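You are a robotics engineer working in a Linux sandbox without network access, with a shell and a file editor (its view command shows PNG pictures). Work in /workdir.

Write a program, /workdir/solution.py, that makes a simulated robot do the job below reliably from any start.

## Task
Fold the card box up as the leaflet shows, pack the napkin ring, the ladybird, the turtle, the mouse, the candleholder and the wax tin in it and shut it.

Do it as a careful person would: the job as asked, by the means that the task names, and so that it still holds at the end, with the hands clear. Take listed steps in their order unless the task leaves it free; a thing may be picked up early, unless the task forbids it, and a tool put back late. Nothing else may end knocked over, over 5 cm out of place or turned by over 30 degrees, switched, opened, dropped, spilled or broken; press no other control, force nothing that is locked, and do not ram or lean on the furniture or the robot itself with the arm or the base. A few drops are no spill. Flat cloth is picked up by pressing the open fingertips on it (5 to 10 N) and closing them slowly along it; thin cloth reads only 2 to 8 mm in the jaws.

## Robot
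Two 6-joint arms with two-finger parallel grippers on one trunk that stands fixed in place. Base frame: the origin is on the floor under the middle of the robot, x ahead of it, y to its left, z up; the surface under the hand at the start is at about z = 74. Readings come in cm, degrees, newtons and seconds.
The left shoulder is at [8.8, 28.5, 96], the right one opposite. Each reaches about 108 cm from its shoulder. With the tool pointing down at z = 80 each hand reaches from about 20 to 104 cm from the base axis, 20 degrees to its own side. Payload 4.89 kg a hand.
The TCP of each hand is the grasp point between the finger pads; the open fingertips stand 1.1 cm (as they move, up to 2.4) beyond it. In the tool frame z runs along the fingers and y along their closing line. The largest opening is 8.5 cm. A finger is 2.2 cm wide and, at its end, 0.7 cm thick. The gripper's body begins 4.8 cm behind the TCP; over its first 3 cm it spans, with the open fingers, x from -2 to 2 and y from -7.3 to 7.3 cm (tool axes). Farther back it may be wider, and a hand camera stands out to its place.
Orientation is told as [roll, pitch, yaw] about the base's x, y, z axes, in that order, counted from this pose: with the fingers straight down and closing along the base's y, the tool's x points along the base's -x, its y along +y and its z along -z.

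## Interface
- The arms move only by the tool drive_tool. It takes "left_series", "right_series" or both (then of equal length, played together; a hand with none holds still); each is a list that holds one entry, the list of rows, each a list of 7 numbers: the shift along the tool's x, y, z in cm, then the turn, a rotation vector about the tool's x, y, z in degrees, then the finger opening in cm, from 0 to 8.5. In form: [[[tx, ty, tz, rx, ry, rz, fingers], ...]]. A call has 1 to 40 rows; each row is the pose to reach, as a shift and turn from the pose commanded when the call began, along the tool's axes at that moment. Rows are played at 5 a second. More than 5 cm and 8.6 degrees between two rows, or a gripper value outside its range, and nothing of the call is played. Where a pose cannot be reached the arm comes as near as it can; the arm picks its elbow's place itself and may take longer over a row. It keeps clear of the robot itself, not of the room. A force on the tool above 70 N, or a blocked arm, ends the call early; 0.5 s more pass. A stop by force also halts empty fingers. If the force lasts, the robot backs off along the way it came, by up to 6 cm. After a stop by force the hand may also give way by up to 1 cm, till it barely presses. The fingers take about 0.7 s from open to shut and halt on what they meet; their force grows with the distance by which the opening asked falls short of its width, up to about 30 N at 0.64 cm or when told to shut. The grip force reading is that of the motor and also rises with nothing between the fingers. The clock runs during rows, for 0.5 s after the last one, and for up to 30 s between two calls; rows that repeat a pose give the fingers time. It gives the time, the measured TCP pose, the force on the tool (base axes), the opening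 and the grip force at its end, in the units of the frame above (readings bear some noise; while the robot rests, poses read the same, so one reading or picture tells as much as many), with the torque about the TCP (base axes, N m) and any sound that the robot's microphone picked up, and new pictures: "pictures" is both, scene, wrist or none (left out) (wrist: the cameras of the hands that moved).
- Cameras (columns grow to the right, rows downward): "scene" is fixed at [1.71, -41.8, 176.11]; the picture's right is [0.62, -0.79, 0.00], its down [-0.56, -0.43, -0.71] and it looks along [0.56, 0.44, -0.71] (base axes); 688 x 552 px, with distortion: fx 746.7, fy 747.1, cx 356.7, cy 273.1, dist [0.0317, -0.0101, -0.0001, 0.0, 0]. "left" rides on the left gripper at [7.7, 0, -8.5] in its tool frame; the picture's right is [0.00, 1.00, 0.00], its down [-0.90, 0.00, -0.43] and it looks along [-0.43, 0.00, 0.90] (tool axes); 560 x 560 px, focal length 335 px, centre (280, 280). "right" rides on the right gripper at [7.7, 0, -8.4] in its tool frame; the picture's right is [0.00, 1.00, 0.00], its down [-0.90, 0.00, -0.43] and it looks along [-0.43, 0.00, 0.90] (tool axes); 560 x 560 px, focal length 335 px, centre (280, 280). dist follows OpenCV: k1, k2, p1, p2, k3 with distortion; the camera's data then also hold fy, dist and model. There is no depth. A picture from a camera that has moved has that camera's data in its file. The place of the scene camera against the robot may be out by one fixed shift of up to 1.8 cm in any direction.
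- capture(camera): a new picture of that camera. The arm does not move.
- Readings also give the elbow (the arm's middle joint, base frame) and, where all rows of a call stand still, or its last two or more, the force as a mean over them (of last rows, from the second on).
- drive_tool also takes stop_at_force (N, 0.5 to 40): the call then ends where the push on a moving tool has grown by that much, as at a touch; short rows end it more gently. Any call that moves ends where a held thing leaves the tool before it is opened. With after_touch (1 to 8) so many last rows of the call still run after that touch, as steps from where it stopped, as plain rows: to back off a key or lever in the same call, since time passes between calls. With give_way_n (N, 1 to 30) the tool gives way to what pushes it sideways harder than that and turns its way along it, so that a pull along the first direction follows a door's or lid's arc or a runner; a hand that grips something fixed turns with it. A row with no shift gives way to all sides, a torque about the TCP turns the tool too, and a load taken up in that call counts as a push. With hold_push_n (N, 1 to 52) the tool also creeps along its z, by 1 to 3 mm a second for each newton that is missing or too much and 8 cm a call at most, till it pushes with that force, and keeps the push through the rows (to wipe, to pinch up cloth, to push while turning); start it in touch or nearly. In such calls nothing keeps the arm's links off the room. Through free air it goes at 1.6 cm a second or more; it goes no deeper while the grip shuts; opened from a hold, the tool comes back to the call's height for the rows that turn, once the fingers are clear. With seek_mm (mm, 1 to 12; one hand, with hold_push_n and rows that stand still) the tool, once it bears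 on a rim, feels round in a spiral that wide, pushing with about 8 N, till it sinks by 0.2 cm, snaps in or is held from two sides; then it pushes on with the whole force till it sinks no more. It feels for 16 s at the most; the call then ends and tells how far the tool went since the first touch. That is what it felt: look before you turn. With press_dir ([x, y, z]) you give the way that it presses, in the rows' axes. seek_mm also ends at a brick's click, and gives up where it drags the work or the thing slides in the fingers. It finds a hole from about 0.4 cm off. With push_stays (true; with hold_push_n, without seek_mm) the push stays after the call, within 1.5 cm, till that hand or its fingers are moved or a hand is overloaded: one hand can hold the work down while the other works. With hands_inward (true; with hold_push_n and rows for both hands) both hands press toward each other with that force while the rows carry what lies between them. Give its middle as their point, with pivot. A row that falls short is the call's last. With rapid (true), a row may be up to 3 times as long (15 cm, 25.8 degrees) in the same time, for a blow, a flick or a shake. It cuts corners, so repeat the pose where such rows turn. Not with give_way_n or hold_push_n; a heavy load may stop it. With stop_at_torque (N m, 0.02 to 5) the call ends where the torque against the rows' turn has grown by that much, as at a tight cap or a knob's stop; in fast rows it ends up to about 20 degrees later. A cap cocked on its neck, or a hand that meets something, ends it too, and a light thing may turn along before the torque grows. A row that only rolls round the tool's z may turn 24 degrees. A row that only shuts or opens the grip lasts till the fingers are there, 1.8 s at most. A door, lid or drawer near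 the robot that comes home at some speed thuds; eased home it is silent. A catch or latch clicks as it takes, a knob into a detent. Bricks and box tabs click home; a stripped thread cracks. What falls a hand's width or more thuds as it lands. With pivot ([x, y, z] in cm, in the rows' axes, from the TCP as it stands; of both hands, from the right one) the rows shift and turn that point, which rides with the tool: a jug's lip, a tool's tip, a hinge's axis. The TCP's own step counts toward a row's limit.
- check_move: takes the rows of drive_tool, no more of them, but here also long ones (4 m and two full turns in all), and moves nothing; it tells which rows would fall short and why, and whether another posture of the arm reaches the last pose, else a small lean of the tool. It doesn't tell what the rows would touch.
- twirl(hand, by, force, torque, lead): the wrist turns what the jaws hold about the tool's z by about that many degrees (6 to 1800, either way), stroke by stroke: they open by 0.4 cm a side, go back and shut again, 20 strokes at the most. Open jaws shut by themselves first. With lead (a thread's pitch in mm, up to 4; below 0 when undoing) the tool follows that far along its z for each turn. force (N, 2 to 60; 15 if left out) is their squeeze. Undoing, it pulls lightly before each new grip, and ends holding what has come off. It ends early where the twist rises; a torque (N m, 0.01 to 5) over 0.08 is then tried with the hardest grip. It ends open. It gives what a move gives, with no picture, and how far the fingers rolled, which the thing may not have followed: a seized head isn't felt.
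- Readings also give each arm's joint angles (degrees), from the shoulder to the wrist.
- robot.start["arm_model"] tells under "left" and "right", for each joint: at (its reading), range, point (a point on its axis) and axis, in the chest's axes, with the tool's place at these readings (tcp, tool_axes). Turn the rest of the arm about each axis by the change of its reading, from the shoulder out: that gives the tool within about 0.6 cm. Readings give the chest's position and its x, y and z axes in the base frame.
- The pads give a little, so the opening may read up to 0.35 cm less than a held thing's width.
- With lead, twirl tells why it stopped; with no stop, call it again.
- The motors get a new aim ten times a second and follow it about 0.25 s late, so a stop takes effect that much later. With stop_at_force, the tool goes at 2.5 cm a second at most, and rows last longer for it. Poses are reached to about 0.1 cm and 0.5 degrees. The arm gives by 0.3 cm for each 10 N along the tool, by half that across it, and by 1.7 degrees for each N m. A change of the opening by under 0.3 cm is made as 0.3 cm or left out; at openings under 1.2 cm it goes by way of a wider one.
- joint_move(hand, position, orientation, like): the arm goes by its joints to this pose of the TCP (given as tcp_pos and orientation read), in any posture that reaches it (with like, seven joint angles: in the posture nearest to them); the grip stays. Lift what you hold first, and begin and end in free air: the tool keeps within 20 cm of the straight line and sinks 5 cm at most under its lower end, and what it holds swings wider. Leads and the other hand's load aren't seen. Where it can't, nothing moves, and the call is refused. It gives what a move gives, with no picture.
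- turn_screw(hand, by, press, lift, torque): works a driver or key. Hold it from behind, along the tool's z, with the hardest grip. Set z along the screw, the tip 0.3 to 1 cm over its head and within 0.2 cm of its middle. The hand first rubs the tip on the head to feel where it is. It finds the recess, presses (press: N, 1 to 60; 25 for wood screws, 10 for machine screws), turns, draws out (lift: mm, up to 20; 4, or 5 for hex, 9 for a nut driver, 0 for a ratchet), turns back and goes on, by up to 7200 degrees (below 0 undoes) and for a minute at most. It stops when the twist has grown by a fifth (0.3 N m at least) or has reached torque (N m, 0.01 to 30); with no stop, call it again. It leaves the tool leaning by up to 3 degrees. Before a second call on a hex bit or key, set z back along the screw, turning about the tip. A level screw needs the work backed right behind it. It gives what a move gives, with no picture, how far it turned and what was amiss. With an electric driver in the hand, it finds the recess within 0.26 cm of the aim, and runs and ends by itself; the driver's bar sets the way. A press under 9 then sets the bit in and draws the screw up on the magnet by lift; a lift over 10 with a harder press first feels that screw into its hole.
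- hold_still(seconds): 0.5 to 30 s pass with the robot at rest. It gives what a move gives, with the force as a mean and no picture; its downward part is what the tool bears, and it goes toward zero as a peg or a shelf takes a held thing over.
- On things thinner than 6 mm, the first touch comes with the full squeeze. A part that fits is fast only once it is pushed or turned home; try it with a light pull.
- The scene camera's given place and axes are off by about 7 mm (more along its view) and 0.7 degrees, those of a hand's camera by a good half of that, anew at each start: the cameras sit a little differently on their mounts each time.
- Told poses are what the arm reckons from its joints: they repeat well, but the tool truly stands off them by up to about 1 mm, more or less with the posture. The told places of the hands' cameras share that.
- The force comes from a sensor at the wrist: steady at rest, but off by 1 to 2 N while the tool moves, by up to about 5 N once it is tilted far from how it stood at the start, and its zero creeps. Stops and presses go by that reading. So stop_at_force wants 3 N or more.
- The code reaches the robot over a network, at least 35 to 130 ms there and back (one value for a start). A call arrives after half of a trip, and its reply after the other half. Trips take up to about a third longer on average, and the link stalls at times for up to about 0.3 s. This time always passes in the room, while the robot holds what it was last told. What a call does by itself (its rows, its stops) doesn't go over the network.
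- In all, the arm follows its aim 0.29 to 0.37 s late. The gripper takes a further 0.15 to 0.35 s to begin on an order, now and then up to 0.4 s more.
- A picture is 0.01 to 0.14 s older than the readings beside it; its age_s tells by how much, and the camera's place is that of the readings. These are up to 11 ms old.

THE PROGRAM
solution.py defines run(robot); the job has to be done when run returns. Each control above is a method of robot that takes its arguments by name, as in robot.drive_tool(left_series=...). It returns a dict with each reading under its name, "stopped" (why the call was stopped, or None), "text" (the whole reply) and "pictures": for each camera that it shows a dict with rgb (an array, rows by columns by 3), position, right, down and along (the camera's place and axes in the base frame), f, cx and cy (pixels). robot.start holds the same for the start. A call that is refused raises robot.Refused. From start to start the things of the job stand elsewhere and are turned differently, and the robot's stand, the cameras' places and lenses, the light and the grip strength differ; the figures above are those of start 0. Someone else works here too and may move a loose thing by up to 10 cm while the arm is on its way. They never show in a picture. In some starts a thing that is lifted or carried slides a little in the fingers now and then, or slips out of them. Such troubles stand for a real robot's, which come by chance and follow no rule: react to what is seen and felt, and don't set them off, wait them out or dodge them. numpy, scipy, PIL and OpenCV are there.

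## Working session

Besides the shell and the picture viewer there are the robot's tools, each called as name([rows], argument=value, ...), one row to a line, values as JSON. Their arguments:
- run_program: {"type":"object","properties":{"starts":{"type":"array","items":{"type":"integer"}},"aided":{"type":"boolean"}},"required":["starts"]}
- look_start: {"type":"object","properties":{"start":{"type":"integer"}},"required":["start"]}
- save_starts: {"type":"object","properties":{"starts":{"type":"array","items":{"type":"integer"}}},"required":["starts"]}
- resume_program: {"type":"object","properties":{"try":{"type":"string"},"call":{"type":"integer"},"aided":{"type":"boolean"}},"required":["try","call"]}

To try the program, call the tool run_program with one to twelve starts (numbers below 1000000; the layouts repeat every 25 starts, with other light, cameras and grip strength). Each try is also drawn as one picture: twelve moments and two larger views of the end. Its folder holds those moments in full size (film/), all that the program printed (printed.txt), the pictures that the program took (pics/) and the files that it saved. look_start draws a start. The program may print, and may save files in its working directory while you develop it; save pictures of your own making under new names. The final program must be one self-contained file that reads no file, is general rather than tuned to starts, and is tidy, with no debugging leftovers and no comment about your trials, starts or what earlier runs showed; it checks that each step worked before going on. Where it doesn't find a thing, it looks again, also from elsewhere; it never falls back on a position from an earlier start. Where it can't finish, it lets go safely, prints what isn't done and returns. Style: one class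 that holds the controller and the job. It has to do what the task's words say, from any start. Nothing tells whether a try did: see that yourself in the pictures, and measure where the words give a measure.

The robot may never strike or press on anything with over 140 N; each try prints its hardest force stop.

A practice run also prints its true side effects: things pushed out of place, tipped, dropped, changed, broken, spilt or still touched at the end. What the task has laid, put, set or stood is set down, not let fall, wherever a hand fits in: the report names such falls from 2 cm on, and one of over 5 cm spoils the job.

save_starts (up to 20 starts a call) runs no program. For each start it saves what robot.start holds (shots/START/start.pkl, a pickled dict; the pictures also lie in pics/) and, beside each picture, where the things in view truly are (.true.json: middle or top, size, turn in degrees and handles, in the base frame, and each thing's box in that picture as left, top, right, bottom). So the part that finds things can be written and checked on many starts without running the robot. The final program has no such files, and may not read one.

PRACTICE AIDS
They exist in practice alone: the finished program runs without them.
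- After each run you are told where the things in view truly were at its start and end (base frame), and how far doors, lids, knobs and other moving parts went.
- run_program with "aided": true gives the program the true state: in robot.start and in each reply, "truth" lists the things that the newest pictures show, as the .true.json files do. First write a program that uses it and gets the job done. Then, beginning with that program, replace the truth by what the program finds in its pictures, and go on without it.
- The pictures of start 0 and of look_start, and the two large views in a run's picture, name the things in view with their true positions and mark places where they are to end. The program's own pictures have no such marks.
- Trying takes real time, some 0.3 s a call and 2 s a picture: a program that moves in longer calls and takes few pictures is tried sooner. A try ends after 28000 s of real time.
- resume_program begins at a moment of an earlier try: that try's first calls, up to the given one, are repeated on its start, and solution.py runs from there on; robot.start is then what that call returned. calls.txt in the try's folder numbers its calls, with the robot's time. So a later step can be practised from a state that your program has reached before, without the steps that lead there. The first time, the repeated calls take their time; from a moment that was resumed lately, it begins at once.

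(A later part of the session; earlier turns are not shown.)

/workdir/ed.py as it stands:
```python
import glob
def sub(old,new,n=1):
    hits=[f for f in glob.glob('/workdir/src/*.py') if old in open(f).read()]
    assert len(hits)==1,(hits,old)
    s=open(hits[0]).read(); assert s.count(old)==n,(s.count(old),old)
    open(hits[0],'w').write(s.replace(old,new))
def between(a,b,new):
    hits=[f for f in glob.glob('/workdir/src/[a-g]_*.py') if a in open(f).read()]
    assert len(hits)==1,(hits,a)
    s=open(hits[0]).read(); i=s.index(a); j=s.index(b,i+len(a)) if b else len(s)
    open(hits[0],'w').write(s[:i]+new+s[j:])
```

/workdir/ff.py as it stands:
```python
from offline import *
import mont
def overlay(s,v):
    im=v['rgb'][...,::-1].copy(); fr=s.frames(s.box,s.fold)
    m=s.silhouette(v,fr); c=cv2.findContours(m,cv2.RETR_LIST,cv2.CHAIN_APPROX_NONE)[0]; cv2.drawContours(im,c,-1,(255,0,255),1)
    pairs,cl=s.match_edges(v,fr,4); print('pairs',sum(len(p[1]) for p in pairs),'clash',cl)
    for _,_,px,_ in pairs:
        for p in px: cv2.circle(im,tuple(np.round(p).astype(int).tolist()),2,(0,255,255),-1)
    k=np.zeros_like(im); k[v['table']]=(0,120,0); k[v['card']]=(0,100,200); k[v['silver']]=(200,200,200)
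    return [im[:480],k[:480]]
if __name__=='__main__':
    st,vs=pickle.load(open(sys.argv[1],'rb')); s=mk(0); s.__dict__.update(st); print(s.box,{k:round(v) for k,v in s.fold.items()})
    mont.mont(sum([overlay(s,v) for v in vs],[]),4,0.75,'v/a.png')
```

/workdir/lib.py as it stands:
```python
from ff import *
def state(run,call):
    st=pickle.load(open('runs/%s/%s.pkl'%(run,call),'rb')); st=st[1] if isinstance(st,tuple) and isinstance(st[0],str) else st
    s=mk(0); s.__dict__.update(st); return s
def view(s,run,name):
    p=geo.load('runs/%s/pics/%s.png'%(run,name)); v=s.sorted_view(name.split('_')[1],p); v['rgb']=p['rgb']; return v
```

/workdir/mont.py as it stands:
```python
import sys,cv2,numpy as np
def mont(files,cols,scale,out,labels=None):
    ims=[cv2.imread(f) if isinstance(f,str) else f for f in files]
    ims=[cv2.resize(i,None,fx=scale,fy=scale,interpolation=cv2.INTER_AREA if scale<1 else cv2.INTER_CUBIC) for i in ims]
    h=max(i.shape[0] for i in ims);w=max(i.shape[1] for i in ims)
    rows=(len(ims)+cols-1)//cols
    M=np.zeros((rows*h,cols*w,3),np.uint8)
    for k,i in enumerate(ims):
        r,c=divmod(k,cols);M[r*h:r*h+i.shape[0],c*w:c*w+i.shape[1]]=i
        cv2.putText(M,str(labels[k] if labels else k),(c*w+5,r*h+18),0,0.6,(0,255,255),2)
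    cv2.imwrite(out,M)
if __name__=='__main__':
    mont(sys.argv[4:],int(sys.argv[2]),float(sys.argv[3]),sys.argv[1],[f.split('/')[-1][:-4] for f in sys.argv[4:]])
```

run_program(starts=[37,36,29,26,32,33,35,38,39,40,42,43], aided=true)

```text
start 37: the program ran to its end; ended at 928 s after 432 calls; force stops 0; side effects: none; picture: runs/050_start37/film.png
truly, at the start (base frame, cm): card box middle [80.4, 9.1, 74.1], turned -1.0 degrees; napkin ring middle [84.5, -16.5, 75.0], turned 4.0 degrees; card box inside top [80.4, 9.2, 74.3], turned -1.0 degrees; ladybird middle [82.9, -24.9, 74.9], turned -73.0 degrees; turtle middle [103.0, -0.8, 74.9], turned -39.0 degrees; mouse middle [92.3, -23.2, 75.0], turned 148.0 degrees; candleholder middle [74.4, -24.2, 75.0], turned 23.0 degrees; wax tin middle [110.3, -23.8, 74.9], turned -23.0 degrees; card box left back ear middle [69.0, 20.2, 74.1], turned to 0.0 degrees (shut 90.0, open 0.0); card box left side middle [68.8, 9.2, 74.1], turned to -0.0 degrees (shut 90.0, open 0.0); card box left lid wing middle [70.1, 31.2, 74.1], turned to 0.0 degrees (shut 90.0, open 0.0); card box left front ear middle [68.7, -2.0, 74.1], turned to -0.0 degrees (shut 90.0, open 0.0); card box back wall middle [80.5, 20.1, 74.1], turned to -0.0 degrees (shut 90.0, open 0.0); card box lid middle [80.7, 30.7, 74.1], turned to 0.0 degrees (shut 90.0, open 0.0); card box front wall middle [80.2, -2.0, 74.1], turned to -0.0 degrees (shut 90.0, open 0.0); card box wall top middle [80.2, -4.7, 74.1], turned to -0.0 degrees (shut 90.0, open 0.0)
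truly, at the end (base frame, cm): card box middle [78.4, 5.1, 74.1], turned 0.0 degrees; napkin ring middle [84.1, 2.5, 75.3], turned 4.0 degrees; card box inside top [78.4, 5.2, 74.3], turned 0.0 degrees; ladybird middle [73.7, 9.2, 75.2], turned -91.0 degrees; turtle middle [79.3, 8.4, 75.2], turned -86.0 degrees; mouse middle [77.7, 1.7, 75.3], turned 86.0 degrees; candleholder middle [83.8, 8.6, 75.3], turned 31.0 degrees; wax tin middle [110.3, -23.8, 74.9], turned -23.0 degrees; card box lid flap middle [78.2, 33.9, 83.3], turned to 58.5 degrees (shut 90.0, open 0.0); tray middle [84.0, -39.5, 75.2], turned -90.0 degrees; card box left lid wing middle [69.6, 25.5, 80.5], turned to 91.4 degrees (shut 90.0, open 0.0); card box lid middle [78.3, 25.9, 78.6], turned to -1.0 degrees (shut 90.0, open 0.0); card box wall top middle [78.5, -3.3, 79.0], turned to 82.2 degrees (shut 90.0, open 0.0); card box front wall middle [78.5, -3.6, 76.6], turned to 89.5 degrees (shut 90.0, open 0.0); card box inner wall middle [78.5, -2.9, 76.7], turned to 96.9 degrees (shut 90.0, open 0.0); card box right lid wing middle [87.0, 25.6, 80.5], turned to 87.7 degrees (shut 90.0, open 0.0)
truly, parts that move: card box left back ear turns from 90 (shut) to 0 (open) degrees: 0 at the start, -71.3 to 160.7 on the way, 91.3 at the end; card box left side turns from 90 (shut) to 0 (open) degrees: -0 at the start, -0.5 to 158.6 on the way, 90 at the end; card box left lid wing turns from 90 (shut) to 0 (open) degrees: 0 at the start, 0 to 157.4 on the way, 91.4 at the end; card box left front ear turns from 90 (shut) to 0 (open) degrees: -0 at the start, -71.4 to 157.3 on the way, 89.6 at the end; card box back wall turns from 90 (shut) to 0 (open) degrees: -0 at the start, -0.2 to 23.1 on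 the way, 20.9 at the end; card box lid turns from 90 (shut) to 0 (open) degrees: 0 at the start, -1 to 13.6 on the way, -1 at the end; card box front wall turns from 90 (shut) to 0 (open) degrees: -0 at the start, -0.1 to 90.5 on the way, 89.5 at the end; card box wall top turns from 90 (shut) to 0 (open) degrees: -0 at the start, -0.3 to 98.4 on the way, 82.2 at the end

start 36: the program ran to its end; ended at 1040 s after 483 calls; force stops 0; side effects: none; picture: runs/050_start36/film.png
truly, at the start (base frame, cm): card box middle [79.3, 1.1, 74.1], turned -15.0 degrees; napkin ring middle [90.7, -37.4, 75.0], turned -153.0 degrees; card box inside top [79.3, 1.2, 74.3], turned -15.0 degrees; ladybird middle [102.0, -22.2, 74.9], turned -14.0 degrees; turtle middle [99.5, -31.0, 74.9], turned 175.0 degrees; mouse middle [77.9, -33.5, 75.0], turned -76.0 degrees; candleholder middle [93.0, -21.1, 75.0], turned -26.0 degrees; wax tin middle [84.0, -23.2, 74.9], turned -82.0 degrees; card box left side middle [68.1, 4.1, 74.1], turned to 0.0 degrees (shut 90.0, open 0.0); card box left back ear middle [71.0, 14.7, 74.1], turned to 0.0 degrees (shut 90.0, open 0.0); card box left front ear middle [65.2, -6.8, 74.1], turned to -0.0 degrees (shut 90.0, open 0.0); card box left lid wing middle [74.8, 25.0, 74.1], turned to 0.0 degrees (shut 90.0, open 0.0); card box back wall middle [82.2, 11.7, 74.1], turned to -0.0 degrees (shut 90.0, open 0.0); card box front wall middle [76.4, -9.6, 74.1], turned to -0.0 degrees (shut 90.0, open 0.0); card box wall top middle [75.7, -12.3, 74.1], turned to -0.0 degrees (shut 90.0, open 0.0); card box inner wall middle [75.0, -14.9, 74.1], turned to 0.0 degrees (shut 90.0, open 0.0)
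truly, at the end (base frame, cm): tray middle [79.0, -44.5, 75.2], turned -90.0 degrees; card box wall top middle [73.7, 1.5, 79.0], turned to 82.5 degrees (shut 90.0, open 0.0)
truly, parts that move: card box left side turns from 90 (shut) to 0 (open) degrees: 0 at the start, 0 to 158.1 on the way, 90.1 at the end; card box left back ear turns from 90 (shut) to 0 (open) degrees: 0 at the start, -69.7 to 159.7 on the way, 89.4 at the end; card box left front ear turns from 90 (shut) to 0 (open) degrees: -0 at the start, -69.7 to 155.3 on the way, 89.6 at the end; card box left lid wing turns from 90 (shut) to 0 (open) degrees: 0 at the start, 0 to 156.1 on the way, 90.3 at the end; card box back wall turns from 90 (shut) to 0 (open) degrees: -0 at the start, -0.2 to 90.6 on the way, 87.3 at the end; card box front wall turns from 90 (shut) to 0 (open) degrees: -0 at the start, -0.1 to 90.6 on the way, 89.4 at the end; card box wall top turns from 90 (shut) to 0 (open) degrees: -0 at the start, -0.2 to 98.5 on the way, 82.5 at the end; card box inner wall turns from 90 (shut) to 0 (open) degrees: 0 at the start, 0 to 109.1 on the way, 96.6 at the end

start 29: the program ran to its end; ended at 947 s after 456 calls; force stops 0; side effects: none; picture: runs/050_start29/film.png
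truly, at the start (base frame, cm): card box middle [78.3, 2.2, 74.1], turned 27.0 degrees; napkin ring middle [84.6, -28.7, 75.0], turned 150.0 degrees; card box inside top [78.2, 2.4, 74.3], turned 27.0 degrees; ladybird middle [63.5, -27.0, 74.9], turned -180.0 degrees; turtle middle [64.9, -19.4, 74.9], turned 33.0 degrees; mouse middle [98.0, -22.0, 75.0], turned -124.0 degrees; candleholder middle [72.7, -27.4, 75.0], turned 31.0 degrees; wax tin middle [85.6, -40.0, 74.9], turned 178.0 degrees; card box left lid wing middle [58.9, 16.9, 74.1], turned to 0.0 degrees (shut 90.0, open 0.0); card box left back ear middle [63.0, 6.7, 74.1], turned to 0.0 degrees (shut 90.0, open 0.0); tray middle [74.0, -44.5, 75.2], turned -90.0 degrees; card box lid middle [68.4, 21.5, 74.1], turned to 0.0 degrees (shut 90.0, open 0.0); card box back wall middle [73.2, 12.1, 74.1], turned to -0.0 degrees (shut 90.0, open 0.0); card box left side middle [68.0, -3.1, 74.1], turned to 0.0 degrees (shut 90.0, open 0.0); card box lid flap middle [63.8, 30.4, 74.1], turned to 0.0 degrees (shut 90.0, open 0.0); card box right lid wing middle [77.6, 26.6, 74.1], turned to 0.0 degrees (shut 90.0, open 0.0)
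truly, at the end (base frame, cm): tray middle [74.0, -44.5, 75.2], turned -90.0 degrees; card box wall top middle [69.4, 0.9, 79.0], turned to 84.4 degrees (shut 90.0, open 0.0); card box front wall middle [69.4, 0.6, 76.6], turned to 89.4 degrees (shut 90.0, open 0.0); card box inner wall middle [69.4, 1.3, 76.7], turned to 94.7 degrees (shut 90.0, open 0.0); card box lid flap middle [69.4, 1.7, 77.0], turned to 87.0 degrees (shut 90.0, open 0.0)
truly, parts that move: card box left lid wing turns from 90 (shut) to 0 (open) degrees: 0 at the start, 0 to 160.4 on the way, 92.4 at the end; card box left back ear turns from 90 (shut) to 0 (open) degrees: 0 at the start, -73.4 to 156 on the way, 89.4 at the end; card box lid turns from 90 (shut) to 0 (open) degrees: 0 at the start, -0.5 to 92.6 on the way, 92.6 at the end; card box back wall turns from 90 (shut) to 0 (open) degrees: -0 at the start, -0.2 to 90.5 on the way, 87.3 at the end; card box left side turns from 90 (shut) to 0 (open) degrees: 0 at the start, 0 to 159.3 on the way, 89.9 at the end; card box lid flap turns from 90 (shut) to 0 (open) degrees: 0 at the start, -0.1 to 104 on the way, 87 at the end; card box right lid wing turns from 90 (shut) to 0 (open) degrees: 0 at the start, 0 to 155.7 on the way, 89.8 at the end; card box right back ear turns from 90 (shut) to 0 (open) degrees: 0 at the start, -66.4 to 156.3 on the way, 89.4 at the end

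start 26: the program ran to its end; ended at 481 s after 232 calls; force stops 0; side effects: none; picture: runs/050_start26/film.png
truly, at the start (base frame, cm): card box middle [79.7, 4.7, 74.1], turned -25.0 degrees; napkin ring middle [79.5, -23.4, 75.0], turned 107.0 degrees; card box inside top [79.8, 4.9, 74.3], turned -25.0 degrees; ladybird middle [65.8, -19.0, 74.9], turned 178.0 degrees; turtle middle [88.8, -23.0, 74.9], turned 168.0 degrees; mouse middle [61.5, -25.9, 75.0], turned 140.0 degrees; candleholder middle [82.1, -33.8, 75.0], turned -10.0 degrees; wax tin middle [72.1, -34.3, 74.9], turned 76.0 degrees; tray middle [74.0, -44.5, 75.2], turned -90.0 degrees; card box left front ear middle [64.5, -0.6, 74.1], turned to -0.0 degrees (shut 90.0, open 0.0); card box left side middle [69.2, 9.6, 74.1], turned to 0.0 degrees (shut 90.0, open 0.0); card box left back ear middle [73.9, 19.6, 74.1], turned to 0.0 degrees (shut 90.0, open 0.0); card box front wall middle [75.1, -5.3, 74.1], turned to -0.0 degrees (shut 90.0, open 0.0); card box wall top middle [73.9, -7.8, 74.1], turned to -0.0 degrees (shut 90.0, open 0.0); card box inner wall middle [72.8, -10.2, 74.1], turned to 0.0 degrees (shut 90.0, open 0.0); card box back wall middle [84.4, 14.8, 74.1], turned to -0.0 degrees (shut 90.0, open 0.0)
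truly, at the end (base frame, cm): card box middle [69.2, 10.3, 74.1], turned -1.0 degrees; napkin ring middle [79.5, -23.4, 75.0], turned 107.0 degrees; card box inside top [69.2, 10.4, 74.3], turned -1.0 degrees; ladybird middle [65.8, -19.0, 74.9], turned 178.0 degrees; turtle middle [88.8, -23.0, 74.9], turned 168.0 degrees; mouse middle [61.5, -25.9, 75.0], turned 140.0 degrees; candleholder middle [82.1, -33.8, 75.0], turned -10.0 degrees; wax tin middle [72.1, -34.3, 74.9], turned 76.0 degrees; tray middle [74.0, -44.5, 75.2], turned -90.0 degrees; card box lid flap middle [69.7, 42.0, 74.2], turned to 0.0 degrees (shut 90.0, open 0.0); card box left lid wing middle [59.0, 32.4, 74.2], turned to 0.1 degrees (shut 90.0, open 0.0); card box lid middle [69.6, 31.9, 74.2], turned to -0.3 degrees (shut 90.0, open 0.0); card box right lid wing middle [80.1, 32.0, 74.2], turned to 0.1 degrees (shut 90.0, open 0.0); card box inner wall middle [69.0, -0.3, 80.6], turned to 19.8 degrees (shut 90.0, open 0.0); card box wall top middle [69.0, -1.5, 78.2], turned to 48.3 degrees (shut 90.0, open 0.0); card box left back ear middle [62.9, 18.6, 76.6], turned to 90.8 degrees (shut 90.0, open 0.0)
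truly, parts that move: card box left front ear turns from 90 (shut) to 0 (open) degrees: -0 at the start, -71.9 to 152.4 on the way, 86.8 at the end; card box left side turns from 90 (shut) to 0 (open) degrees: 0 at the start, -0.1 to 158.8 on the way, 89.5 at the end; card box left back ear turns from 90 (shut) to 0 (open) degrees: 0 at the start, -71.9 to 159.8 on the way, 90.8 at the end; card box front wall turns from 90 (shut) to 0 (open) degrees: -0 at the start, -0.1 to 90.5 on the way, 49.8 at the end; card box wall top turns from 90 (shut) to 0 (open) degrees: -0 at the start, -0.1 to 83.4 on the way, 48.3 at the end; card box inner wall turns from 90 (shut) to 0 (open) degrees: 0 at the start, 0 to 39.6 on the way, 19.8 at the end; card box back wall turns from 90 (shut) to 0 (open) degrees: -0 at the start, -0 to 0.4 on the way, 0.2 at the end; card box left lid wing turns from 90 (shut) to 0 (open) degrees: 0 at the start, 0 to 0.2 on the way, 0.1 at the end

start 32: the program ran to its end; ended at 757 s after 393 calls; force stops 0; side effects: none; picture: runs/050_start32/film.png
truly, at the start (base frame, cm): card box middle [80.9, 9.4, 74.1], turned -1.0 degrees; napkin ring middle [73.3, -15.4, 75.0], turned 8.0 degrees; card box inside top [80.9, 9.6, 74.3], turned -1.0 degrees; ladybird middle [64.4, -9.2, 74.9], turned 125.0 degrees; turtle middle [96.8, -20.7, 74.9], turned -125.0 degrees; mouse middle [96.3, -9.7, 75.0], turned 128.0 degrees; candleholder middle [85.3, -22.3, 75.0], turned -90.0 degrees; wax tin middle [68.7, -28.6, 74.9], turned 85.0 degrees; tray middle [74.0, -39.5, 75.2], turned -90.0 degrees; card box left side middle [69.3, 9.6, 74.1], turned to 0.0 degrees (shut 90.0, open 0.0); card box left back ear middle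 [69.5, 20.6, 74.1], turned to 0.0 degrees (shut 90.0, open 0.0); card box left front ear middle [69.1, -1.6, 74.1], turned to -0.0 degrees (shut 90.0, open 0.0); card box left lid wing middle [70.6, 31.5, 74.1], turned to 0.0 degrees (shut 90.0, open 0.0); card box back wall middle [81.0, 20.5, 74.1], turned to -0.0 degrees (shut 90.0, open 0.0); card box front wall middle [80.7, -1.6, 74.1], turned to -0.0 degrees (shut 90.0, open 0.0); card box wall top middle [80.7, -4.4, 74.1], turned to -0.0 degrees (shut 90.0, open 0.0)
truly, at the end (base frame, cm): card box middle [69.2, 15.7, 74.1], turned 0.0 degrees; napkin ring middle [74.6, 13.1, 75.3], turned 10.0 degrees; card box inside top [69.2, 15.9, 74.3], turned 0.0 degrees; ladybird middle [69.5, -2.1, 75.0], turned 140.0 degrees; turtle middle [96.8, -20.7, 74.9], turned -125.0 degrees; mouse middle [96.3, -9.7, 75.0], turned 128.0 degrees; candleholder middle [85.3, -22.3, 75.0], turned -90.0 degrees; wax tin middle [68.7, -28.6, 74.9], turned 85.0 degrees; card box lid flap middle [69.3, 43.9, 84.6], turned to 57.4 degrees (shut 90.0, open 0.0); card box left lid wing middle [60.6, 35.8, 81.2], turned to 91.2 degrees (shut 90.0, open 0.0); tray middle [74.0, -39.5, 75.2], turned -90.0 degrees; card box lid middle [69.2, 36.3, 79.3], turned to 2.4 degrees (shut 90.0, open 0.0); card box right lid wing middle [77.9, 35.7, 81.2], turned to 91.6 degrees (shut 90.0, open 0.0); card box back wall middle [69.2, 26.6, 75.1], turned to 22.0 degrees (shut 90.0, open 0.0); card box left back ear middle [62.7, 23.9, 76.6], turned to 92.5 degrees (shut 90.0, open 0.0); card box right back ear middle [75.7, 24.2, 76.5], turned to 86.1 degrees (shut 90.0, open 0.0)
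truly, parts that move: card box left side turns from 90 (shut) to 0 (open) degrees: 0 at the start, 0 to 157.7 on the way, 89.8 at the end; card box left back ear turns from 90 (shut) to 0 (open) degrees: 0 at the start, -68.4 to 162.8 on the way, 92.5 at the end; card box left front ear turns from 90 (shut) to 0 (open) degrees: -0 at the start, -68.5 to 158 on the way, 89.6 at the end; card box left lid wing turns from 90 (shut) to 0 (open) degrees: 0 at the start, 0 to 157.3 on the way, 91.2 at the end; card box back wall turns from 90 (shut) to 0 (open) degrees: -0 at the start, -0.2 to 22 on the way, 22 at the end; card box front wall turns from 90 (shut) to 0 (open) degrees: -0 at the start, -0.1 to 90.5 on the way, 89.4 at the end; card box wall top turns from 90 (shut) to 0 (open) degrees: -0 at the start, -0.2 to 98 on the way, 84 at the end; card box lid turns from 90 (shut) to 0 (open) degrees: 0 at the start, -0.4 to 15.4 on the way, 2.4 at the end

start 33: the program ran to its end; ended at 938 s after 450 calls; force stops 0; side effects: none; picture: runs/050_start33/film.png
truly, at the start (base frame, cm): card box middle [76.4, 15.9, 74.1], turned 13.0 degrees; napkin ring middle [65.4, -31.5, 75.0], turned 14.0 degrees; card box inside top [76.3, 16.1, 74.3], turned 13.0 degrees; ladybird middle [78.7, -12.3, 74.9], turned -34.0 degrees; turtle middle [83.0, -20.5, 74.9], turned -39.0 degrees; mouse middle [89.1, -10.5, 75.0], turned -139.0 degrees; candleholder middle [65.9, -18.9, 75.0], turned 68.0 degrees; wax tin middle [92.6, -23.2, 74.9], turned -120.0 degrees; card box left side middle [65.1, 13.3, 74.1], turned to 0.0 degrees (shut 90.0, open 0.0); card box left back ear middle [62.7, 24.1, 74.1], turned to 0.0 degrees (shut 90.0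, open 0.0); card box left front ear middle [67.6, 2.4, 74.1], turned to -0.0 degrees (shut 90.0, open 0.0); card box back wall middle [73.9, 26.7, 74.1], turned to -0.0 degrees (shut 90.0, open 0.0); card box left lid wing middle [61.2, 35.0, 74.1], turned to 0.0 degrees (shut 90.0, open 0.0); card box front wall middle [78.8, 5.1, 74.1], turned to -0.0 degrees (shut 90.0, open 0.0); card box wall top middle [79.4, 2.4, 74.1], turned to -0.0 degrees (shut 90.0, open 0.0); card box lid middle [71.6, 37.0, 74.1], turned to 0.0 degrees (shut 90.0, open 0.0)
truly, at the end (base frame, cm): tray middle [74.0, -39.5, 75.2], turned -90.0 degrees; card box back wall middle [70.1, 21.3, 76.6], turned to 87.3 degrees (shut 90.0, open 0.0)
truly, parts that move: card box left side turns from 90 (shut) to 0 (open) degrees: 0 at the start, 0 to 158.9 on the way, 89.9 at the end; card box left back ear turns from 90 (shut) to 0 (open) degrees: 0 at the start, -72.2 to 156.3 on the way, 89.4 at the end; card box left front ear turns from 90 (shut) to 0 (open) degrees: -0 at the start, -72.3 to 155.7 on the way, 89.6 at the end; card box back wall turns from 90 (shut) to 0 (open) degrees: -0 at the start, -0.2 to 90.5 on the way, 87.3 at the end; card box left lid wing turns from 90 (shut) to 0 (open) degrees: 0 at the start, 0 to 159.8 on the way, 92.2 at the end; card box front wall turns from 90 (shut) to 0 (open) degrees: -0 at the start, -0.1 to 90.5 on the way, 89.4 at the end; card box wall top turns from 90 (shut) to 0 (open) degrees: -0 at the start, -0.2 to 98.2 on the way, 84.1 at the end; card box lid turns from 90 (shut) to 0 (open) degrees: 0 at the start, -0.6 to 92.6 on the way, 92.6 at the end

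start 35: the program ran to its end; ended at 1012 s after 464 calls; force stops 0; side effects: none; picture: runs/050_start35/film.png
truly, at the start (base frame, cm): card box middle [81.3, 6.1, 74.1], turned 14.0 degrees; napkin ring middle [64.3, -28.9, 75.0], turned 46.0 degrees; card box inside top [81.3, 6.3, 74.3], turned 14.0 degrees; ladybird middle [84.4, -34.8, 74.9], turned 175.0 degrees; turtle middle [94.4, -24.5, 74.9], turned 103.0 degrees; mouse middle [79.6, -22.3, 75.0], turned 117.0 degrees; candleholder middle [67.6, -19.7, 75.0], turned -63.0 degrees; wax tin middle [76.3, -33.6, 74.9], turned 38.0 degrees; card box left back ear middle [67.4, 14.0, 74.1], turned to 0.0 degrees (shut 90.0, open 0.0); card box left lid wing middle [65.8, 24.9, 74.1], turned to 0.0 degrees (shut 90.0, open 0.0); card box left side middle [70.1, 3.3, 74.1], turned to 0.0 degrees (shut 90.0, open 0.0); card box back wall middle [78.6, 16.8, 74.1], turned to -0.0 degrees (shut 90.0, open 0.0); card box lid middle [76.1, 27.1, 74.1], turned to 0.0 degrees (shut 90.0, open 0.0); card box lid flap middle [73.7, 36.9, 74.1], turned to 0.0 degrees (shut 90.0, open 0.0); card box left front ear middle [72.8, -7.6, 74.1], turned to -0.0 degrees (shut 90.0, open 0.0); card box right lid wing middle [86.3, 29.9, 74.1], turned to 0.0 degrees (shut 90.0, open 0.0)
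truly, at the end (base frame, cm): tray middle [74.0, -44.5, 75.2], turned -90.0 degrees; card box wall top middle [68.8, 1.5, 79.0], turned to 82.5 degrees (shut 90.0, open 0.0); card box front wall middle [68.8, 1.1, 76.6], turned to 89.4 degrees (shut 90.0, open 0.0); card box back wall middle [68.8, 18.6, 76.6], turned to 87.3 degrees (shut 90.0, open 0.0); card box inner wall middle [68.8, 1.8, 76.7], turned to 96.6 degrees (shut 90.0, open 0.0)
truly, parts that move: card box left back ear turns from 90 (shut) to 0 (open) degrees: 0 at the start, -71 to 159.4 on the way, 89.4 at the end; card box left lid wing turns from 90 (shut) to 0 (open) degrees: 0 at the start, 0 to 157.6 on the way, 91.1 at the end; card box left side turns from 90 (shut) to 0 (open) degrees: 0 at the start, 0 to 158.5 on the way, 89.8 at the end; card box back wall turns from 90 (shut) to 0 (open) degrees: -0 at the start, -0.2 to 90.6 on the way, 87.3 at the end; card box lid turns from 90 (shut) to 0 (open) degrees: 0 at the start, -0.6 to 92.7 on the way, 92.7 at the end; card box lid flap turns from 90 (shut) to 0 (open) degrees: 0 at the start, -0.1 to 103.6 on the way, 86.9 at the end; card box left front ear turns from 90 (shut) to 0 (open) degrees: -0 at the start, -71.1 to 155.3 on the way, 89.6 at the end; card box right lid wing turns from 90 (shut) to 0 (open) degrees: 0 at the start, 0 to 155.4 on the way, 89.8 at the end

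start 38: the program ran to its end; ended at 822 s after 407 calls; force stops 0; side effects: none; picture: runs/050_start38/film.png
truly, at the start (base frame, cm): card box middle [79.5, 12.1, 74.1], turned 6.0 degrees; napkin ring middle [82.4, -25.5, 75.0], turned 179.0 degrees; card box inside top [79.5, 12.3, 74.3], turned 6.0 degrees; ladybird middle [70.7, -15.5, 74.9], turned 25.0 degrees; turtle middle [86.5, -18.7, 74.9], turned 11.0 degrees; mouse middle [100.5, -25.3, 75.0], turned -162.0 degrees; candleholder middle [87.4, -12.8, 75.0], turned -96.0 degrees; wax tin middle [94.9, -16.5, 74.9], turned -22.0 degrees; tray middle [74.0, -39.5, 75.2], turned -90.0 degrees; card box left back ear middle [66.8, 21.7, 74.1], turned to 0.0 degrees (shut 90.0, open 0.0); card box left lid wing middle [66.6, 32.7, 74.1], turned to 0.0 degrees (shut 90.0, open 0.0); card box left side middle [68.0, 10.8, 74.1], turned to 0.0 degrees (shut 90.0, open 0.0); card box back wall middle [78.3, 23.1, 74.1], turned to -0.0 degrees (shut 90.0, open 0.0); card box left front ear middle [69.3, -0.4, 74.1], turned to -0.0 degrees (shut 90.0, open 0.0); card box lid middle [77.1, 33.6, 74.1], turned to 0.0 degrees (shut 90.0, open 0.0); card box lid flap middle [76.0, 43.6, 74.1], turned to 0.0 degrees (shut 90.0, open 0.0)
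truly, at the end (base frame, cm): card box middle [70.5, 11.1, 74.1], turned 2.0 degrees; napkin ring middle [76.4, 8.7, 75.3], turned -179.0 degrees; card box inside top [70.5, 11.3, 74.3], turned 2.0 degrees; ladybird middle [65.7, 15.5, 75.2], turned 92.0 degrees; turtle middle [71.4, 15.0, 75.2], turned 91.0 degrees; mouse middle [91.8, -26.1, 75.5], turned -165.0 degrees; candleholder middle [87.4, -12.8, 75.0], turned -96.0 degrees; wax tin middle [94.9, -16.5, 74.9], turned -22.0 degrees; card box lid flap middle [69.6, 39.4, 84.5], turned to 57.9 degrees (shut 90.0, open 0.0); tray middle [74.0, -39.5, 75.2], turned -90.0 degrees; card box left lid wing middle [61.2, 30.9, 81.1], turned to 91.6 degrees (shut 90.0, open 0.0); card box lid middle [69.9, 31.7, 79.3], turned to 1.9 degrees (shut 90.0, open 0.0); card box right lid wing middle [78.6, 31.5, 81.1], turned to 91.0 degrees (shut 90.0, open 0.0); card box back wall middle [70.2, 22.0, 75.1], turned to 22.0 degrees (shut 90.0, open 0.0); card box left back ear middle [63.8, 19.2, 76.6], turned to 90.0 degrees (shut 90.0, open 0.0); card box wall top middle [70.8, 2.8, 79.0], turned to 82.4 degrees (shut 90.0, open 0.0)
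truly, parts that move: card box left back ear turns from 90 (shut) to 0 (open) degrees: 0 at the start, -70.5 to 158.5 on the way, 90 at the end; card box left lid wing turns from 90 (shut) to 0 (open) degrees: 0 at the start, 0 to 158 on the way, 91.6 at the end; card box left side turns from 90 (shut) to 0 (open) degrees: 0 at the start, 0 to 158.4 on the way, 89.9 at the end; card box back wall turns from 90 (shut) to 0 (open) degrees: -0 at the start, -0.2 to 22 on the way, 22 at the end; card box left front ear turns from 90 (shut) to 0 (open) degrees: -0 at the start, -70.5 to 156.3 on the way, 89.6 at the end; card box lid turns from 90 (shut) to 0 (open) degrees: 0 at the start, -0.3 to 15 on the way, 1.9 at the end; card box lid flap turns from 90 (shut) to 0 (open) degrees: 0 at the start, 0 to 103.1 on the way, 57.9 at the end; card box right back ear turns from 90 (shut) to 0 (open) degrees: 0 at the start, -67.1 to 155.3 on the way, 87.9 at the end

start 39: the program ran to its end; ended at 938 s after 427 calls; force stops 0; side effects: none; picture: runs/050_start39/film.png
truly, at the start (base frame, cm): card box middle [79.3, 12.4, 74.1], turned -6.0 degrees; napkin ring middle [81.1, -16.4, 75.0], turned 125.0 degrees; card box inside top [79.3, 12.6, 74.3], turned -6.0 degrees; ladybird middle [78.0, -25.3, 74.9], turned -106.0 degrees; turtle middle [87.9, -33.6, 74.9], turned 176.0 degrees; mouse middle [99.0, -27.4, 75.0], turned -169.0 degrees; candleholder middle [66.6, -9.9, 75.0], turned 33.0 degrees; wax tin middle [88.4, -13.3, 74.9], turned 110.0 degrees; card box left side middle [67.8, 13.7, 74.1], turned to 0.0 degrees (shut 90.0, open 0.0); tray middle [74.0, -39.5, 75.2], turned -90.0 degrees; card box left front ear middle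 [66.6, 2.5, 74.1], turned to -0.0 degrees (shut 90.0, open 0.0); card box left back ear middle [69.0, 24.6, 74.1], turned to 0.0 degrees (shut 90.0, open 0.0); card box front wall middle [78.1, 1.4, 74.1], turned to -0.0 degrees (shut 90.0, open 0.0); card box wall top middle [77.8, -1.3, 74.1], turned to -0.0 degrees (shut 90.0, open 0.0); card box inner wall middle [77.5, -4.0, 74.1], turned to 0.0 degrees (shut 90.0, open 0.0); card box back wall middle [80.5, 23.4, 74.1], turned to -0.0 degrees (shut 90.0, open 0.0)
truly, at the end (base frame, cm): card box middle [70.0, 16.1, 74.1], turned -1.0 degrees; tray middle [74.0, -39.5, 75.2], turned -90.0 degrees; card box back wall middle [70.2, 24.9, 76.6], turned to 87.4 degrees (shut 90.0, open 0.0); card box left lid wing middle [61.4, 16.7, 77.1], turned to 92.2 degrees (shut 90.0, open 0.0)
truly, parts that move: card box left side turns from 90 (shut) to 0 (open) degrees: 0 at the start, 0 to 158.9 on the way, 90 at the end; card box left front ear turns from 90 (shut) to 0 (open) degrees: -0 at the start, -72.1 to 155.2 on the way, 89.6 at the end; card box left back ear turns from 90 (shut) to 0 (open) degrees: 0 at the start, -72.1 to 158.1 on the way, 89.4 at the end; card box front wall turns from 90 (shut) to 0 (open) degrees: -0 at the start, -0.1 to 90.6 on the way, 89.4 at the end; card box wall top turns from 90 (shut) to 0 (open) degrees: -0 at the start, -0.2 to 98.3 on the way, 84 at the end; card box inner wall turns from 90 (shut) to 0 (open) degrees: 0 at the start, 0 to 109.1 on the way, 95.1 at the end; card box back wall turns from 90 (shut) to 0 (open) degrees: -0 at the start, -0.2 to 90.5 on the way, 87.4 at the end; card box lid turns from 90 (shut) to 0 (open) degrees: 0 at the start, -0.3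 to 92.7 on the way, 92.7 at the end

start 40: the program ran to its end; ended at 1002 s after 475 calls; force stops 0; side effects: none; picture: runs/050_start40/film.png
truly, at the start (base frame, cm): card box middle [79.8, 25.3, 74.1], turned 13.0 degrees; napkin ring middle [66.6, -11.0, 75.0], turned 62.0 degrees; card box inside top [79.7, 25.5, 74.3], turned 13.0 degrees; ladybird middle [90.8, -7.4, 74.9], turned -25.0 degrees; turtle middle [95.8, 4.9, 74.9], turned -114.0 degrees; mouse middle [81.8, -3.4, 75.0], turned -53.0 degrees; candleholder middle [85.4, -18.9, 75.0], turned -145.0 degrees; wax tin middle [70.5, -1.3, 74.9], turned -67.0 degrees; tray middle [74.0, -24.5, 75.2], turned -90.0 degrees; card box left side middle [68.5, 22.8, 74.1], turned to 0.0 degrees (shut 90.0, open 0.0); card box left back ear middle [66.1, 33.5, 74.1], turned to 0.0 degrees (shut 90.0, open 0.0); card box left front ear middle [71.0, 11.8, 74.1], turned to -0.0 degrees (shut 90.0, open 0.0); card box left lid wing middle [64.6, 44.4, 74.1], turned to 0.0 degrees (shut 90.0, open 0.0); card box back wall middle [77.3, 36.1, 74.1], turned to -0.0 degrees (shut 90.0, open 0.0); card box front wall middle [82.2, 14.5, 74.1], turned to -0.0 degrees (shut 90.0, open 0.0); card box wall top middle [82.8, 11.8, 74.1], turned to -0.0 degrees (shut 90.0, open 0.0)
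truly, at the end (base frame, cm): tray middle [74.0, -24.5, 75.2], turned -90.0 degrees; card box back wall middle [69.0, 22.6, 76.6], turned to 87.3 degrees (shut 90.0, open 0.0)
truly, parts that move: card box left side turns from 90 (shut) to 0 (open) degrees: 0 at the start, 0 to 158.8 on the way, 89.8 at the end; card box left back ear turns from 90 (shut) to 0 (open) degrees: 0 at the start, -71.9 to 158.7 on the way, 89.4 at the end; card box left front ear turns from 90 (shut) to 0 (open) degrees: -0 at the start, -71.9 to 155.5 on the way, 89.6 at the end; card box left lid wing turns from 90 (shut) to 0 (open) degrees: 0 at the start, 0 to 157 on the way, 90.5 at the end; card box back wall turns from 90 (shut) to 0 (open) degrees: -0 at the start, -0.2 to 90.5 on the way, 87.3 at the end; card box front wall turns from 90 (shut) to 0 (open) degrees: -0 at the start, -0.1 to 90.5 on the way, 89.4 at the end; card box wall top turns from 90 (shut) to 0 (open) degrees: -0 at the start, -0.3 to 98 on the way, 82.7 at the end; card box right side turns from 90 (shut) to 0 (open) degrees: 0 at the start, 0 to 157.7 on the way, 90.1 at the end

start 42: the program ran to its end; ended at 1019 s after 500 calls; force stops 0; side effects: none; picture: runs/050_start42/film.png
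truly, at the start (base frame, cm): card box middle [78.7, 22.1, 74.1], turned 28.0 degrees; napkin ring middle [99.8, -23.6, 75.0], turned 30.0 degrees; card box inside top [78.7, 22.3, 74.3], turned 28.0 degrees; ladybird middle [82.9, -13.4, 74.9], turned 2.0 degrees; turtle middle [89.9, -1.2, 74.9], turned -100.0 degrees; mouse middle [70.2, -10.1, 75.0], turned 176.0 degrees; candleholder middle [96.9, -5.8, 75.0], turned 157.0 degrees; wax tin middle [81.0, -6.9, 74.9], turned -130.0 degrees; card box left back ear middle [63.4, 26.6, 74.1], turned to 0.0 degrees (shut 90.0, open 0.0); card box left lid wing middle [59.2, 36.7, 74.1], turned to 0.0 degrees (shut 90.0, open 0.0); card box back wall middle [73.6, 32.0, 74.1], turned to -0.0 degrees (shut 90.0, open 0.0); card box lid middle [68.7, 41.3, 74.1], turned to -0.0 degrees (shut 90.0, open 0.0); card box left side middle [68.5, 16.8, 74.1], turned to 0.0 degrees (shut 90.0, open 0.0); card box lid flap middle [64.1, 50.3, 74.1], turned to 0.0 degrees (shut 90.0, open 0.0); tray middle [79.0, -29.5, 75.2], turned -90.0 degrees; card box right lid wing middle [77.9, 46.5, 74.1], turned to 0.0 degrees (shut 90.0, open 0.0)
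truly, at the end (base frame, cm): card box middle [73.8, 9.5, 74.1], turned 0.0 degrees; tray middle [79.0, -29.5, 75.2], turned -90.0 degrees; card box wall top middle [73.9, 1.2, 79.0], turned to 83.1 degrees (shut 90.0, open 0.0)
truly, parts that move: card box left back ear turns from 90 (shut) to 0 (open) degrees: 0 at the start, -68.6 to 163.9 on the way, 89.4 at the end; card box left lid wing turns from 90 (shut) to 0 (open) degrees: 0 at the start, 0 to 157.7 on the way, 90.9 at the end; card box back wall turns from 90 (shut) to 0 (open) degrees: -0 at the start, -0.2 to 90.6 on the way, 87.3 at the end; card box lid turns from 90 (shut) to 0 (open) degrees: -0 at the start, -0.2 to 92.7 on the way, 92.7 at the end; card box left side turns from 90 (shut) to 0 (open) degrees: 0 at the start, 0 to 157.8 on the way, 90.3 at the end; card box lid flap turns from 90 (shut) to 0 (open) degrees: 0 at the start, 0 to 105.3 on the way, 86.9 at the end; card box right lid wing turns from 90 (shut) to 0 (open) degrees: 0 at the start, 0 to 155.4 on the way, 89.5 at the end; card box right side turns from 90 (shut) to 0 (open) degrees: 0 at the start, 0 to 157.7 on the way, 89.5 at the end

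start 43: the program ran to its end; ended at 993 s after 470 calls; force stops 0; side effects: none; picture: runs/050_start43/film.png
truly, at the start (base frame, cm): card box middle [78.0, 4.9, 74.1], turned -18.0 degrees; napkin ring middle [69.8, -18.3, 75.0], turned 31.0 degrees; card box inside top [78.0, 5.0, 74.3], turned -18.0 degrees; ladybird middle [71.9, -29.7, 74.9], turned 35.0 degrees; turtle middle [96.4, -3.9, 74.9], turned 64.0 degrees; mouse middle [94.5, -14.2, 75.0], turned -95.0 degrees; candleholder middle [79.4, -23.4, 75.0], turned 140.0 degrees; wax tin middle [87.4, -28.1, 74.9], turned 126.0 degrees; card box left side middle [67.0, 8.4, 74.1], turned to 0.0 degrees (shut 90.0, open 0.0); card box left front ear middle [63.6, -2.3, 74.1], turned to -0.0 degrees (shut 90.0, open 0.0); card box left back ear middle [70.3, 18.9, 74.1], turned to 0.0 degrees (shut 90.0, open 0.0); tray middle [79.0, -39.5, 75.2], turned -90.0 degrees; card box left lid wing middle [74.6, 29.0, 74.1], turned to 0.0 degrees (shut 90.0, open 0.0); card box front wall middle [74.6, -5.7, 74.1], turned to -0.0 degrees (shut 90.0, open 0.0); card box back wall middle [81.3, 15.4, 74.1], turned to -0.0 degrees (shut 90.0, open 0.0); card box wall top middle [73.8, -8.3, 74.1], turned to -0.0 degrees (shut 90.0, open 0.0)
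truly, at the end (base frame, cm): tray middle [79.0, -39.5, 75.2], turned -90.0 degrees; card box wall top middle [73.6, 1.4, 79.0], turned to 82.1 degrees (shut 90.0, open 0.0)
truly, parts that move: card box left side turns from 90 (shut) to 0 (open) degrees: 0 at the start, 0 to 158.1 on the way, 89.8 at the end; card box left front ear turns from 90 (shut) to 0 (open) degrees: -0 at the start, -69.5 to 156.7 on the way, 89.6 at the end; card box left back ear turns from 90 (shut) to 0 (open) degrees: 0 at the start, -69.5 to 159.7 on the way, 89.4 at the end; card box left lid wing turns from 90 (shut) to 0 (open) degrees: 0 at the start, 0 to 157.3 on the way, 90.8 at the end; card box front wall turns from 90 (shut) to 0 (open) degrees: -0 at the start, -0.1 to 90.5 on the way, 89.4 at the end; card box back wall turns from 90 (shut) to 0 (open) degrees: -0 at the start, -0.2 to 90.5 on the way, 87.3 at the end; card box wall top turns from 90 (shut) to 0 (open) degrees: -0 at the start, -0.1 to 97.9 on the way, 82.1 at the end; card box lid turns from 90 (shut) to 0 (open) degrees: 0 at the start, -0.2 to 92.6 on the way, 92.6 at the end
```

```bash
cd /workdir && ./S 12 150 | grep -vE "drag|any \[|click, click"
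```

```text
== 050_start26
Trying to roll the front wall over: the front wall does not stay up (0 tabs heard).
      #222 t461 the left hand fell short l[-0.    5.09  0.85] F[ 0.5 -0.1  0.1] g3.04  
Trying to roll the front wall over: the left hand fell short.
      #226 t468 the left hand fell short l[-0.19  4.98 10.19] F[ 1.  -0.2 -0.4] g3.84  IW=20
Trying to roll the front wall over: the left hand fell short.
Not done: roll the front wall over; stand the near wing up; stand the far wing up; stand the lid's flap up; raise the back wall; pack the napkin ring;
#232 t481 real 431 err [ 0.03 -0.17 -0.13] | WT=48
== 050_start29
The box is packed and shut.
#456 t947 real 822 err [ 0.21 -0.01  0.09] | 
== 050_start32
Trying to pack the ladybird: stopped in row 11 (right hand): the held thing left the tool; the commanded pose is now the measured one.
Trying to pack the ladybird: the ladybird is not seen.
Trying to pack the ladybird: the ladybird is not seen.
Not done: pack the ladybird; pack the turtle; pack the mouse; pack the candleholder; pack the wax tin; check the contents; shut the lid.
#393 t757 real 699 err [-0.17  0.04 -0.21] | BW=22
== 050_start33
Trying to pack the napkin ring: the napkin ring is not properly in the fingers.
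The box is packed and shut.
#450 t938 real 857 err [ 0.28  0.11 -0.24] | BW=87 RBE=89
== 050_start35
Trying to pack the wax tin: the wax tin is not properly in the fingers.
The box is packed and shut.
#464 t1012 real 864 err [ 0.2  -0.01 -0.03] | BW=87
== 050_start36
Trying to pack the mouse: stopped in row 9 (right hand): the held thing left the tool; the commanded pose is now the measured one.
The box is packed and shut.
#483 t1040 real 883 err [0.12 0.11 0.08] | LBE=89
== 050_start37
Trying to pack the wax tin: the wax tin can't be taken.
Trying to pack the wax tin: the wax tin can't be taken.
Trying to pack the wax tin: the wax tin can't be taken.
Not done: pack the wax tin; check the contents; shut the lid.
#432 t928 real 777 err [-0.07 -0.05  0.28] | 
== 050_start38
Trying to pack the ladybird: stopped in row 15 (right hand): the held thing left the tool; the commanded pose is now the measured one.
Trying to pack the mouse: stopped in row 6 (right hand): the held thing left the tool; the commanded pose is now the measured one.
Trying to pack the mouse: the mouse is not properly in the fingers.
Trying to pack the mouse: the mouse is not properly in the fingers.
Not done: pack the mouse; pack the candleholder; pack the wax tin; check the contents; shut the lid.
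#407 t822 real 700 err [-0.02 -0.03 -0.13] | 
== 050_start39
The box is packed and shut.
#427 t938 real 809 err [0.35 0.2  0.  ] | BW=87 LBE=89 RBE=89
== 050_start40
Trying to pack the candleholder: stopped in row 5 (right hand): the held thing left the tool; the commanded pose is now the measured one.
The box is packed and shut.
#475 t1002 real 899 err [ 0.03  0.2  -0.07] | BW=87 LBE=89 RBE=89
== 050_start42
The box is packed and shut.
#500 t1019 real 904 err [ 0.18 -0.04  0.11] | LBE=89
== 050_start43
Trying to pack the napkin ring: the napkin ring is not properly in the fingers.
The box is packed and shut.
#470 t993 real 904 err [-0.02  0.11  0.18] | LBE=89
```

```bash
cd /workdir
for r in 32 38 36 40; do echo == $r; grep -B3 -A4 "Trying.*left the tool" runs/050_start$r/log.txt | grep -v "^Trying.*left the tool" | cut -c1-170; done; echo == 38; sed -n '/Trying to pack the mouse: stopped/,$p' runs/050_start38/log.txt | cut -c1-170 | tail -9; echo == 26;  sed -n '/fold the front ears in/,$p' runs/050_start26/log.txt | cut -c1-170
```

```text
== 32
   #319 t647 find ladybird 0.94 [ 64.5  -9.6 126. ] err [ 0.1 -0.4] 1 z74.9 tilt 0
   #323 t656 picked ladybird right sq [ 64.5   -9.6   76.66 -54.    -0.     0.     0.  ] w 2.96
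   STOP 324 stopped in row 11 (right hand): the held thing left the tool; the commanded pose is now the measured one
   #335 t670 fit [68.92 15.77 -0.22]   err [-0.28  0.07 -0.22] | lid=2
   #351 t689 survey [68.92 15.77 -0.22] edge 58.5 n(74,13) c(85,-22) t(97,-20) w(68,-28) m(70,-2)
   #355 t702 fit [69.02 15.76 -0.19]   err [-0.18  0.06 -0.19] | 
   #355 t702 find ladybird 0.00 [72.72 21.56 90.  ] err [ 3.22 23.66] -50 z75.0 tilt 167
== 38
   #292 t607 find ladybird 0.95 [ 70.45 -15.55  30.  ] err [-0.25 -0.05] 5 z74.9 tilt 0
   #296 t615 picked ladybird right sq [ 70.45 -15.55  76.72  30.    -0.    -0.     0.  ] w 2.96
   STOP 297 stopped in row 15 (right hand): the held thing left the tool; the commanded pose is now the measured one
   #308 t631 fit [70.48 11.1   1.85]   err [-0.02  0.   -0.15] | BW=22 lid=2
   #308 t631 survey [70.48 11.1   1.85] edge 58.5 n(76,9) c(88,-13) l(70,-8) t(86,-19) w(95,-16) m(100,-25)
   #312 t640 find ladybird 0.95 [69.85 -7.6  42.  ] err [-0.15 -0.2 ] 0 z74.9 tilt 0
   #316 t648 picked ladybird right sq [69.85 -7.6  76.72 42.   -0.   -0.    0.  ] w 2.96
--
   #357 t739 find mouse 0.79 [ 91.4 -26.1  21. ] err [-0.1  0.2] 3 z75.0 tilt 0
   #361 t748 picked mouse right sq [ 91.4  -26.1   76.71  21.    -0.    -0.     0.  ] w 2.72
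   STOP 362 stopped in row 6 (right hand): the held thing left the tool; the commanded pose is now the measured one
   #373 t761 fit [70.5  11.07  1.88]   err [-0.   -0.03 -0.12] | 
   #373 t761 survey [70.5  11.07  1.88] edge 58.5 n(76,9) l(66,15) t(71,15) c(88,-13) w(95,-16) m(92,-26)
   #377 t770 find mouse 0.64 [ 92.   -25.85  18.  ] err [ 0.6  -0.45] 7 z75.5 tilt 87
Trying to pack the mouse: the mouse is not properly in the fingers.
== 36
   #376 t808 find mouse 0.77 [ 77.85 -33.5  108.  ] err [-0.05  0.  ] 4 z75.0 tilt 0
   #380 t816 picked mouse right sq [ 77.85 -33.5   76.69 -72.    -0.     0.     0.  ] w 2.73
   STOP 381 stopped in row 9 (right hand): the held thing left the tool; the commanded pose is now the measured one
   #392 t831 fit [73.68  9.97 -0.2 ]   err [-0.02  0.07 -0.2 ] | BW=22
   #392 t831 survey [73.68  9.97 -0.2 ] edge 63.5 n(79,7) l(69,14) t(75,14) c(93,-21) w(84,-23) m(74,-30)
   #396 t840 find mouse 0.83 [ 74.5  -30.35 114.  ] err [-0.2   0.05] 6 z75.0 tilt 0
   #400 t848 picked mouse right sq [ 74.5  -30.35  76.69 -66.    -0.     0.     0.  ] w 2.68
== 40
   #385 t820 find candleholder 0.96 [ 85.5 -18.9   3. ] err [0.1 0. ] -32 z75.0 tilt 0
   #389 t828 picked candleholder right sq [ 85.5  -18.9   76.66   3.    -0.    -0.     0.  ] w 3.6
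   STOP 390 stopped in row 5 (right hand): the held thing left the tool; the commanded pose is now the measured one
   #401 t843 fit [68.89 13.89 -0.32]   err [-0.11 -0.01 -0.32] | BW=22 lid=2 LF=57
   #401 t843 survey [68.89 13.89 -0.32] edge 58.5 n(75,11) l(64,18) t(70,18) m(68,11) c(86,-19) w(70,-1)
   #405 t851 find candleholder 0.95 [ 85.6 -19.    0. ] err [ 0.2 -0.1] -33 z75.0 tilt 0
   #409 t859 picked candleholder right sq [ 85.6  -19.    76.66   0.    -0.    -0.     0.  ] w 3.6
== 38
   #373 t761 survey [70.5  11.07  1.88] edge 58.5 n(76,9) l(66,15) t(71,15) c(88,-13) w(95,-16) m(92,-26)
   #377 t770 find mouse 0.64 [ 92.   -25.85  18.  ] err [ 0.6  -0.45] 7 z75.5 tilt 87
Trying to pack the mouse: the mouse is not properly in the fingers.
   #393 t792 fit [70.49 11.07  1.87]   err [-0.02 -0.03 -0.13] | 
   #393 t792 survey [70.49 11.07  1.87] edge 58.5 n(76,9) l(66,15) t(71,15) c(88,-13) w(95,-16) m(92,-26)
   #397 t802 find mouse 0.65 [ 92.1 -26.2  15. ] err [ 0.6 -0.5] 6 z75.5 tilt 87
Trying to pack the mouse: the mouse is not properly in the fingers.
Not done: pack the mouse; pack the candleholder; pack the wax tin; check the contents; shut the lid.
#407 t822 real 700 err [-0.02 -0.03 -0.13] | 
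== 26
#140 t278 fold the front ears in
   #147 t292 fit [69.34  9.85 -1.04] NFE=-37 FFE=-32  err [ 0.14 -0.05 -0.04] | RBE=88
   #156 t322 fit [69.3   9.89 -1.01] NFE=86 FFE=85  err [ 0.1  -0.   -0.01] | LFE=87 RFE=89 RS=86
#156 t322 roll the front wall over
   STOP 158 stopped in row 4 (left hand): the held thing left the tool; the commanded pose is now the measured one
   #164 t337 fit [69.27  9.91 -1.05]   err [ 0.07 -0.09 -0.05] | 
   #177 t360 fit [69.25 10.22 -1.06]   err [ 0.05 -0.08 -0.06] | 
   STOP 217 stopped in row 2 (right hand): the held thing left the tool; the commanded pose is now the measured one
   #221 t458 fit [69.23 10.13 -1.13] front=47  err [ 0.03 -0.07 -0.13] | FW=50 LS=90 RS=90
Trying to roll the front wall over: the front wall does not stay up (0 tabs heard).
      #222 t461 the left hand fell short l[-0.    5.09  0.85] F[ 0.5 -0.1  0.1] g3.04  
Trying to roll the front wall over: the left hand fell short.
      #226 t468 the left hand fell short l[-0.19  4.98 10.19] F[ 1.  -0.2 -0.4] g3.84  IW=20
Trying to roll the front wall over: the left hand fell short.
Not done: roll the front wall over; stand the near wing up; stand the far wing up; stand the lid's flap up; raise the back wall; pack the napkin ring; pack the ladybird; 
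#232 t481 real 431 err [ 0.03 -0.17 -0.13] | WT=48
```

```bash
cd /workdir && for r in 26 32 38 37; do ls runs/050_start$r/pics | grep png | tail -12 | tr '\n' ' '; echo; done
```

```text
099_right.png 107_left.png 128_left.png 135_left.png 153_left.png 160_left.png 171_left.png 179_right.png 190_right.png 198_right.png 213_right.png 261_right.png 
413_right.png 415_left.png 416_right.png 420_left.png 421_right.png 423_left.png 424_right.png 428_left.png 429_right.png 431_left.png 432_right.png 437_right.png 
394_right.png 406_right.png 419_left.png 420_right.png 422_left.png 423_right.png 427_right.png 440_left.png 441_right.png 443_left.png 444_right.png 448_right.png 
420_right.png 434_right.png 438_right.png 452_right.png 461_left.png 462_right.png 464_left.png 465_right.png 475_left.png 476_right.png 478_left.png 479_right.png 
```

```bash
cd /workdir && python3 mont.py v/a.png 3 0.9 runs/050_start26/pics/{198_right,213_right,261_right}.png runs/050_start32/pics/416_right.png runs/050_start38/pics/448_right.png runs/050_start37/pics/476_right.png; grep -n "" runs/050_start26/calls.txt | sed -n '212,240p' | cut -c1-110 | head -5
```

```text
212:212 436.1 s drive_tool
213:213 437.4 s drive_tool
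214:214 443.5 s drive_tool
215:215 444.8 s drive_tool
216:216 451.9 s drive_tool
```

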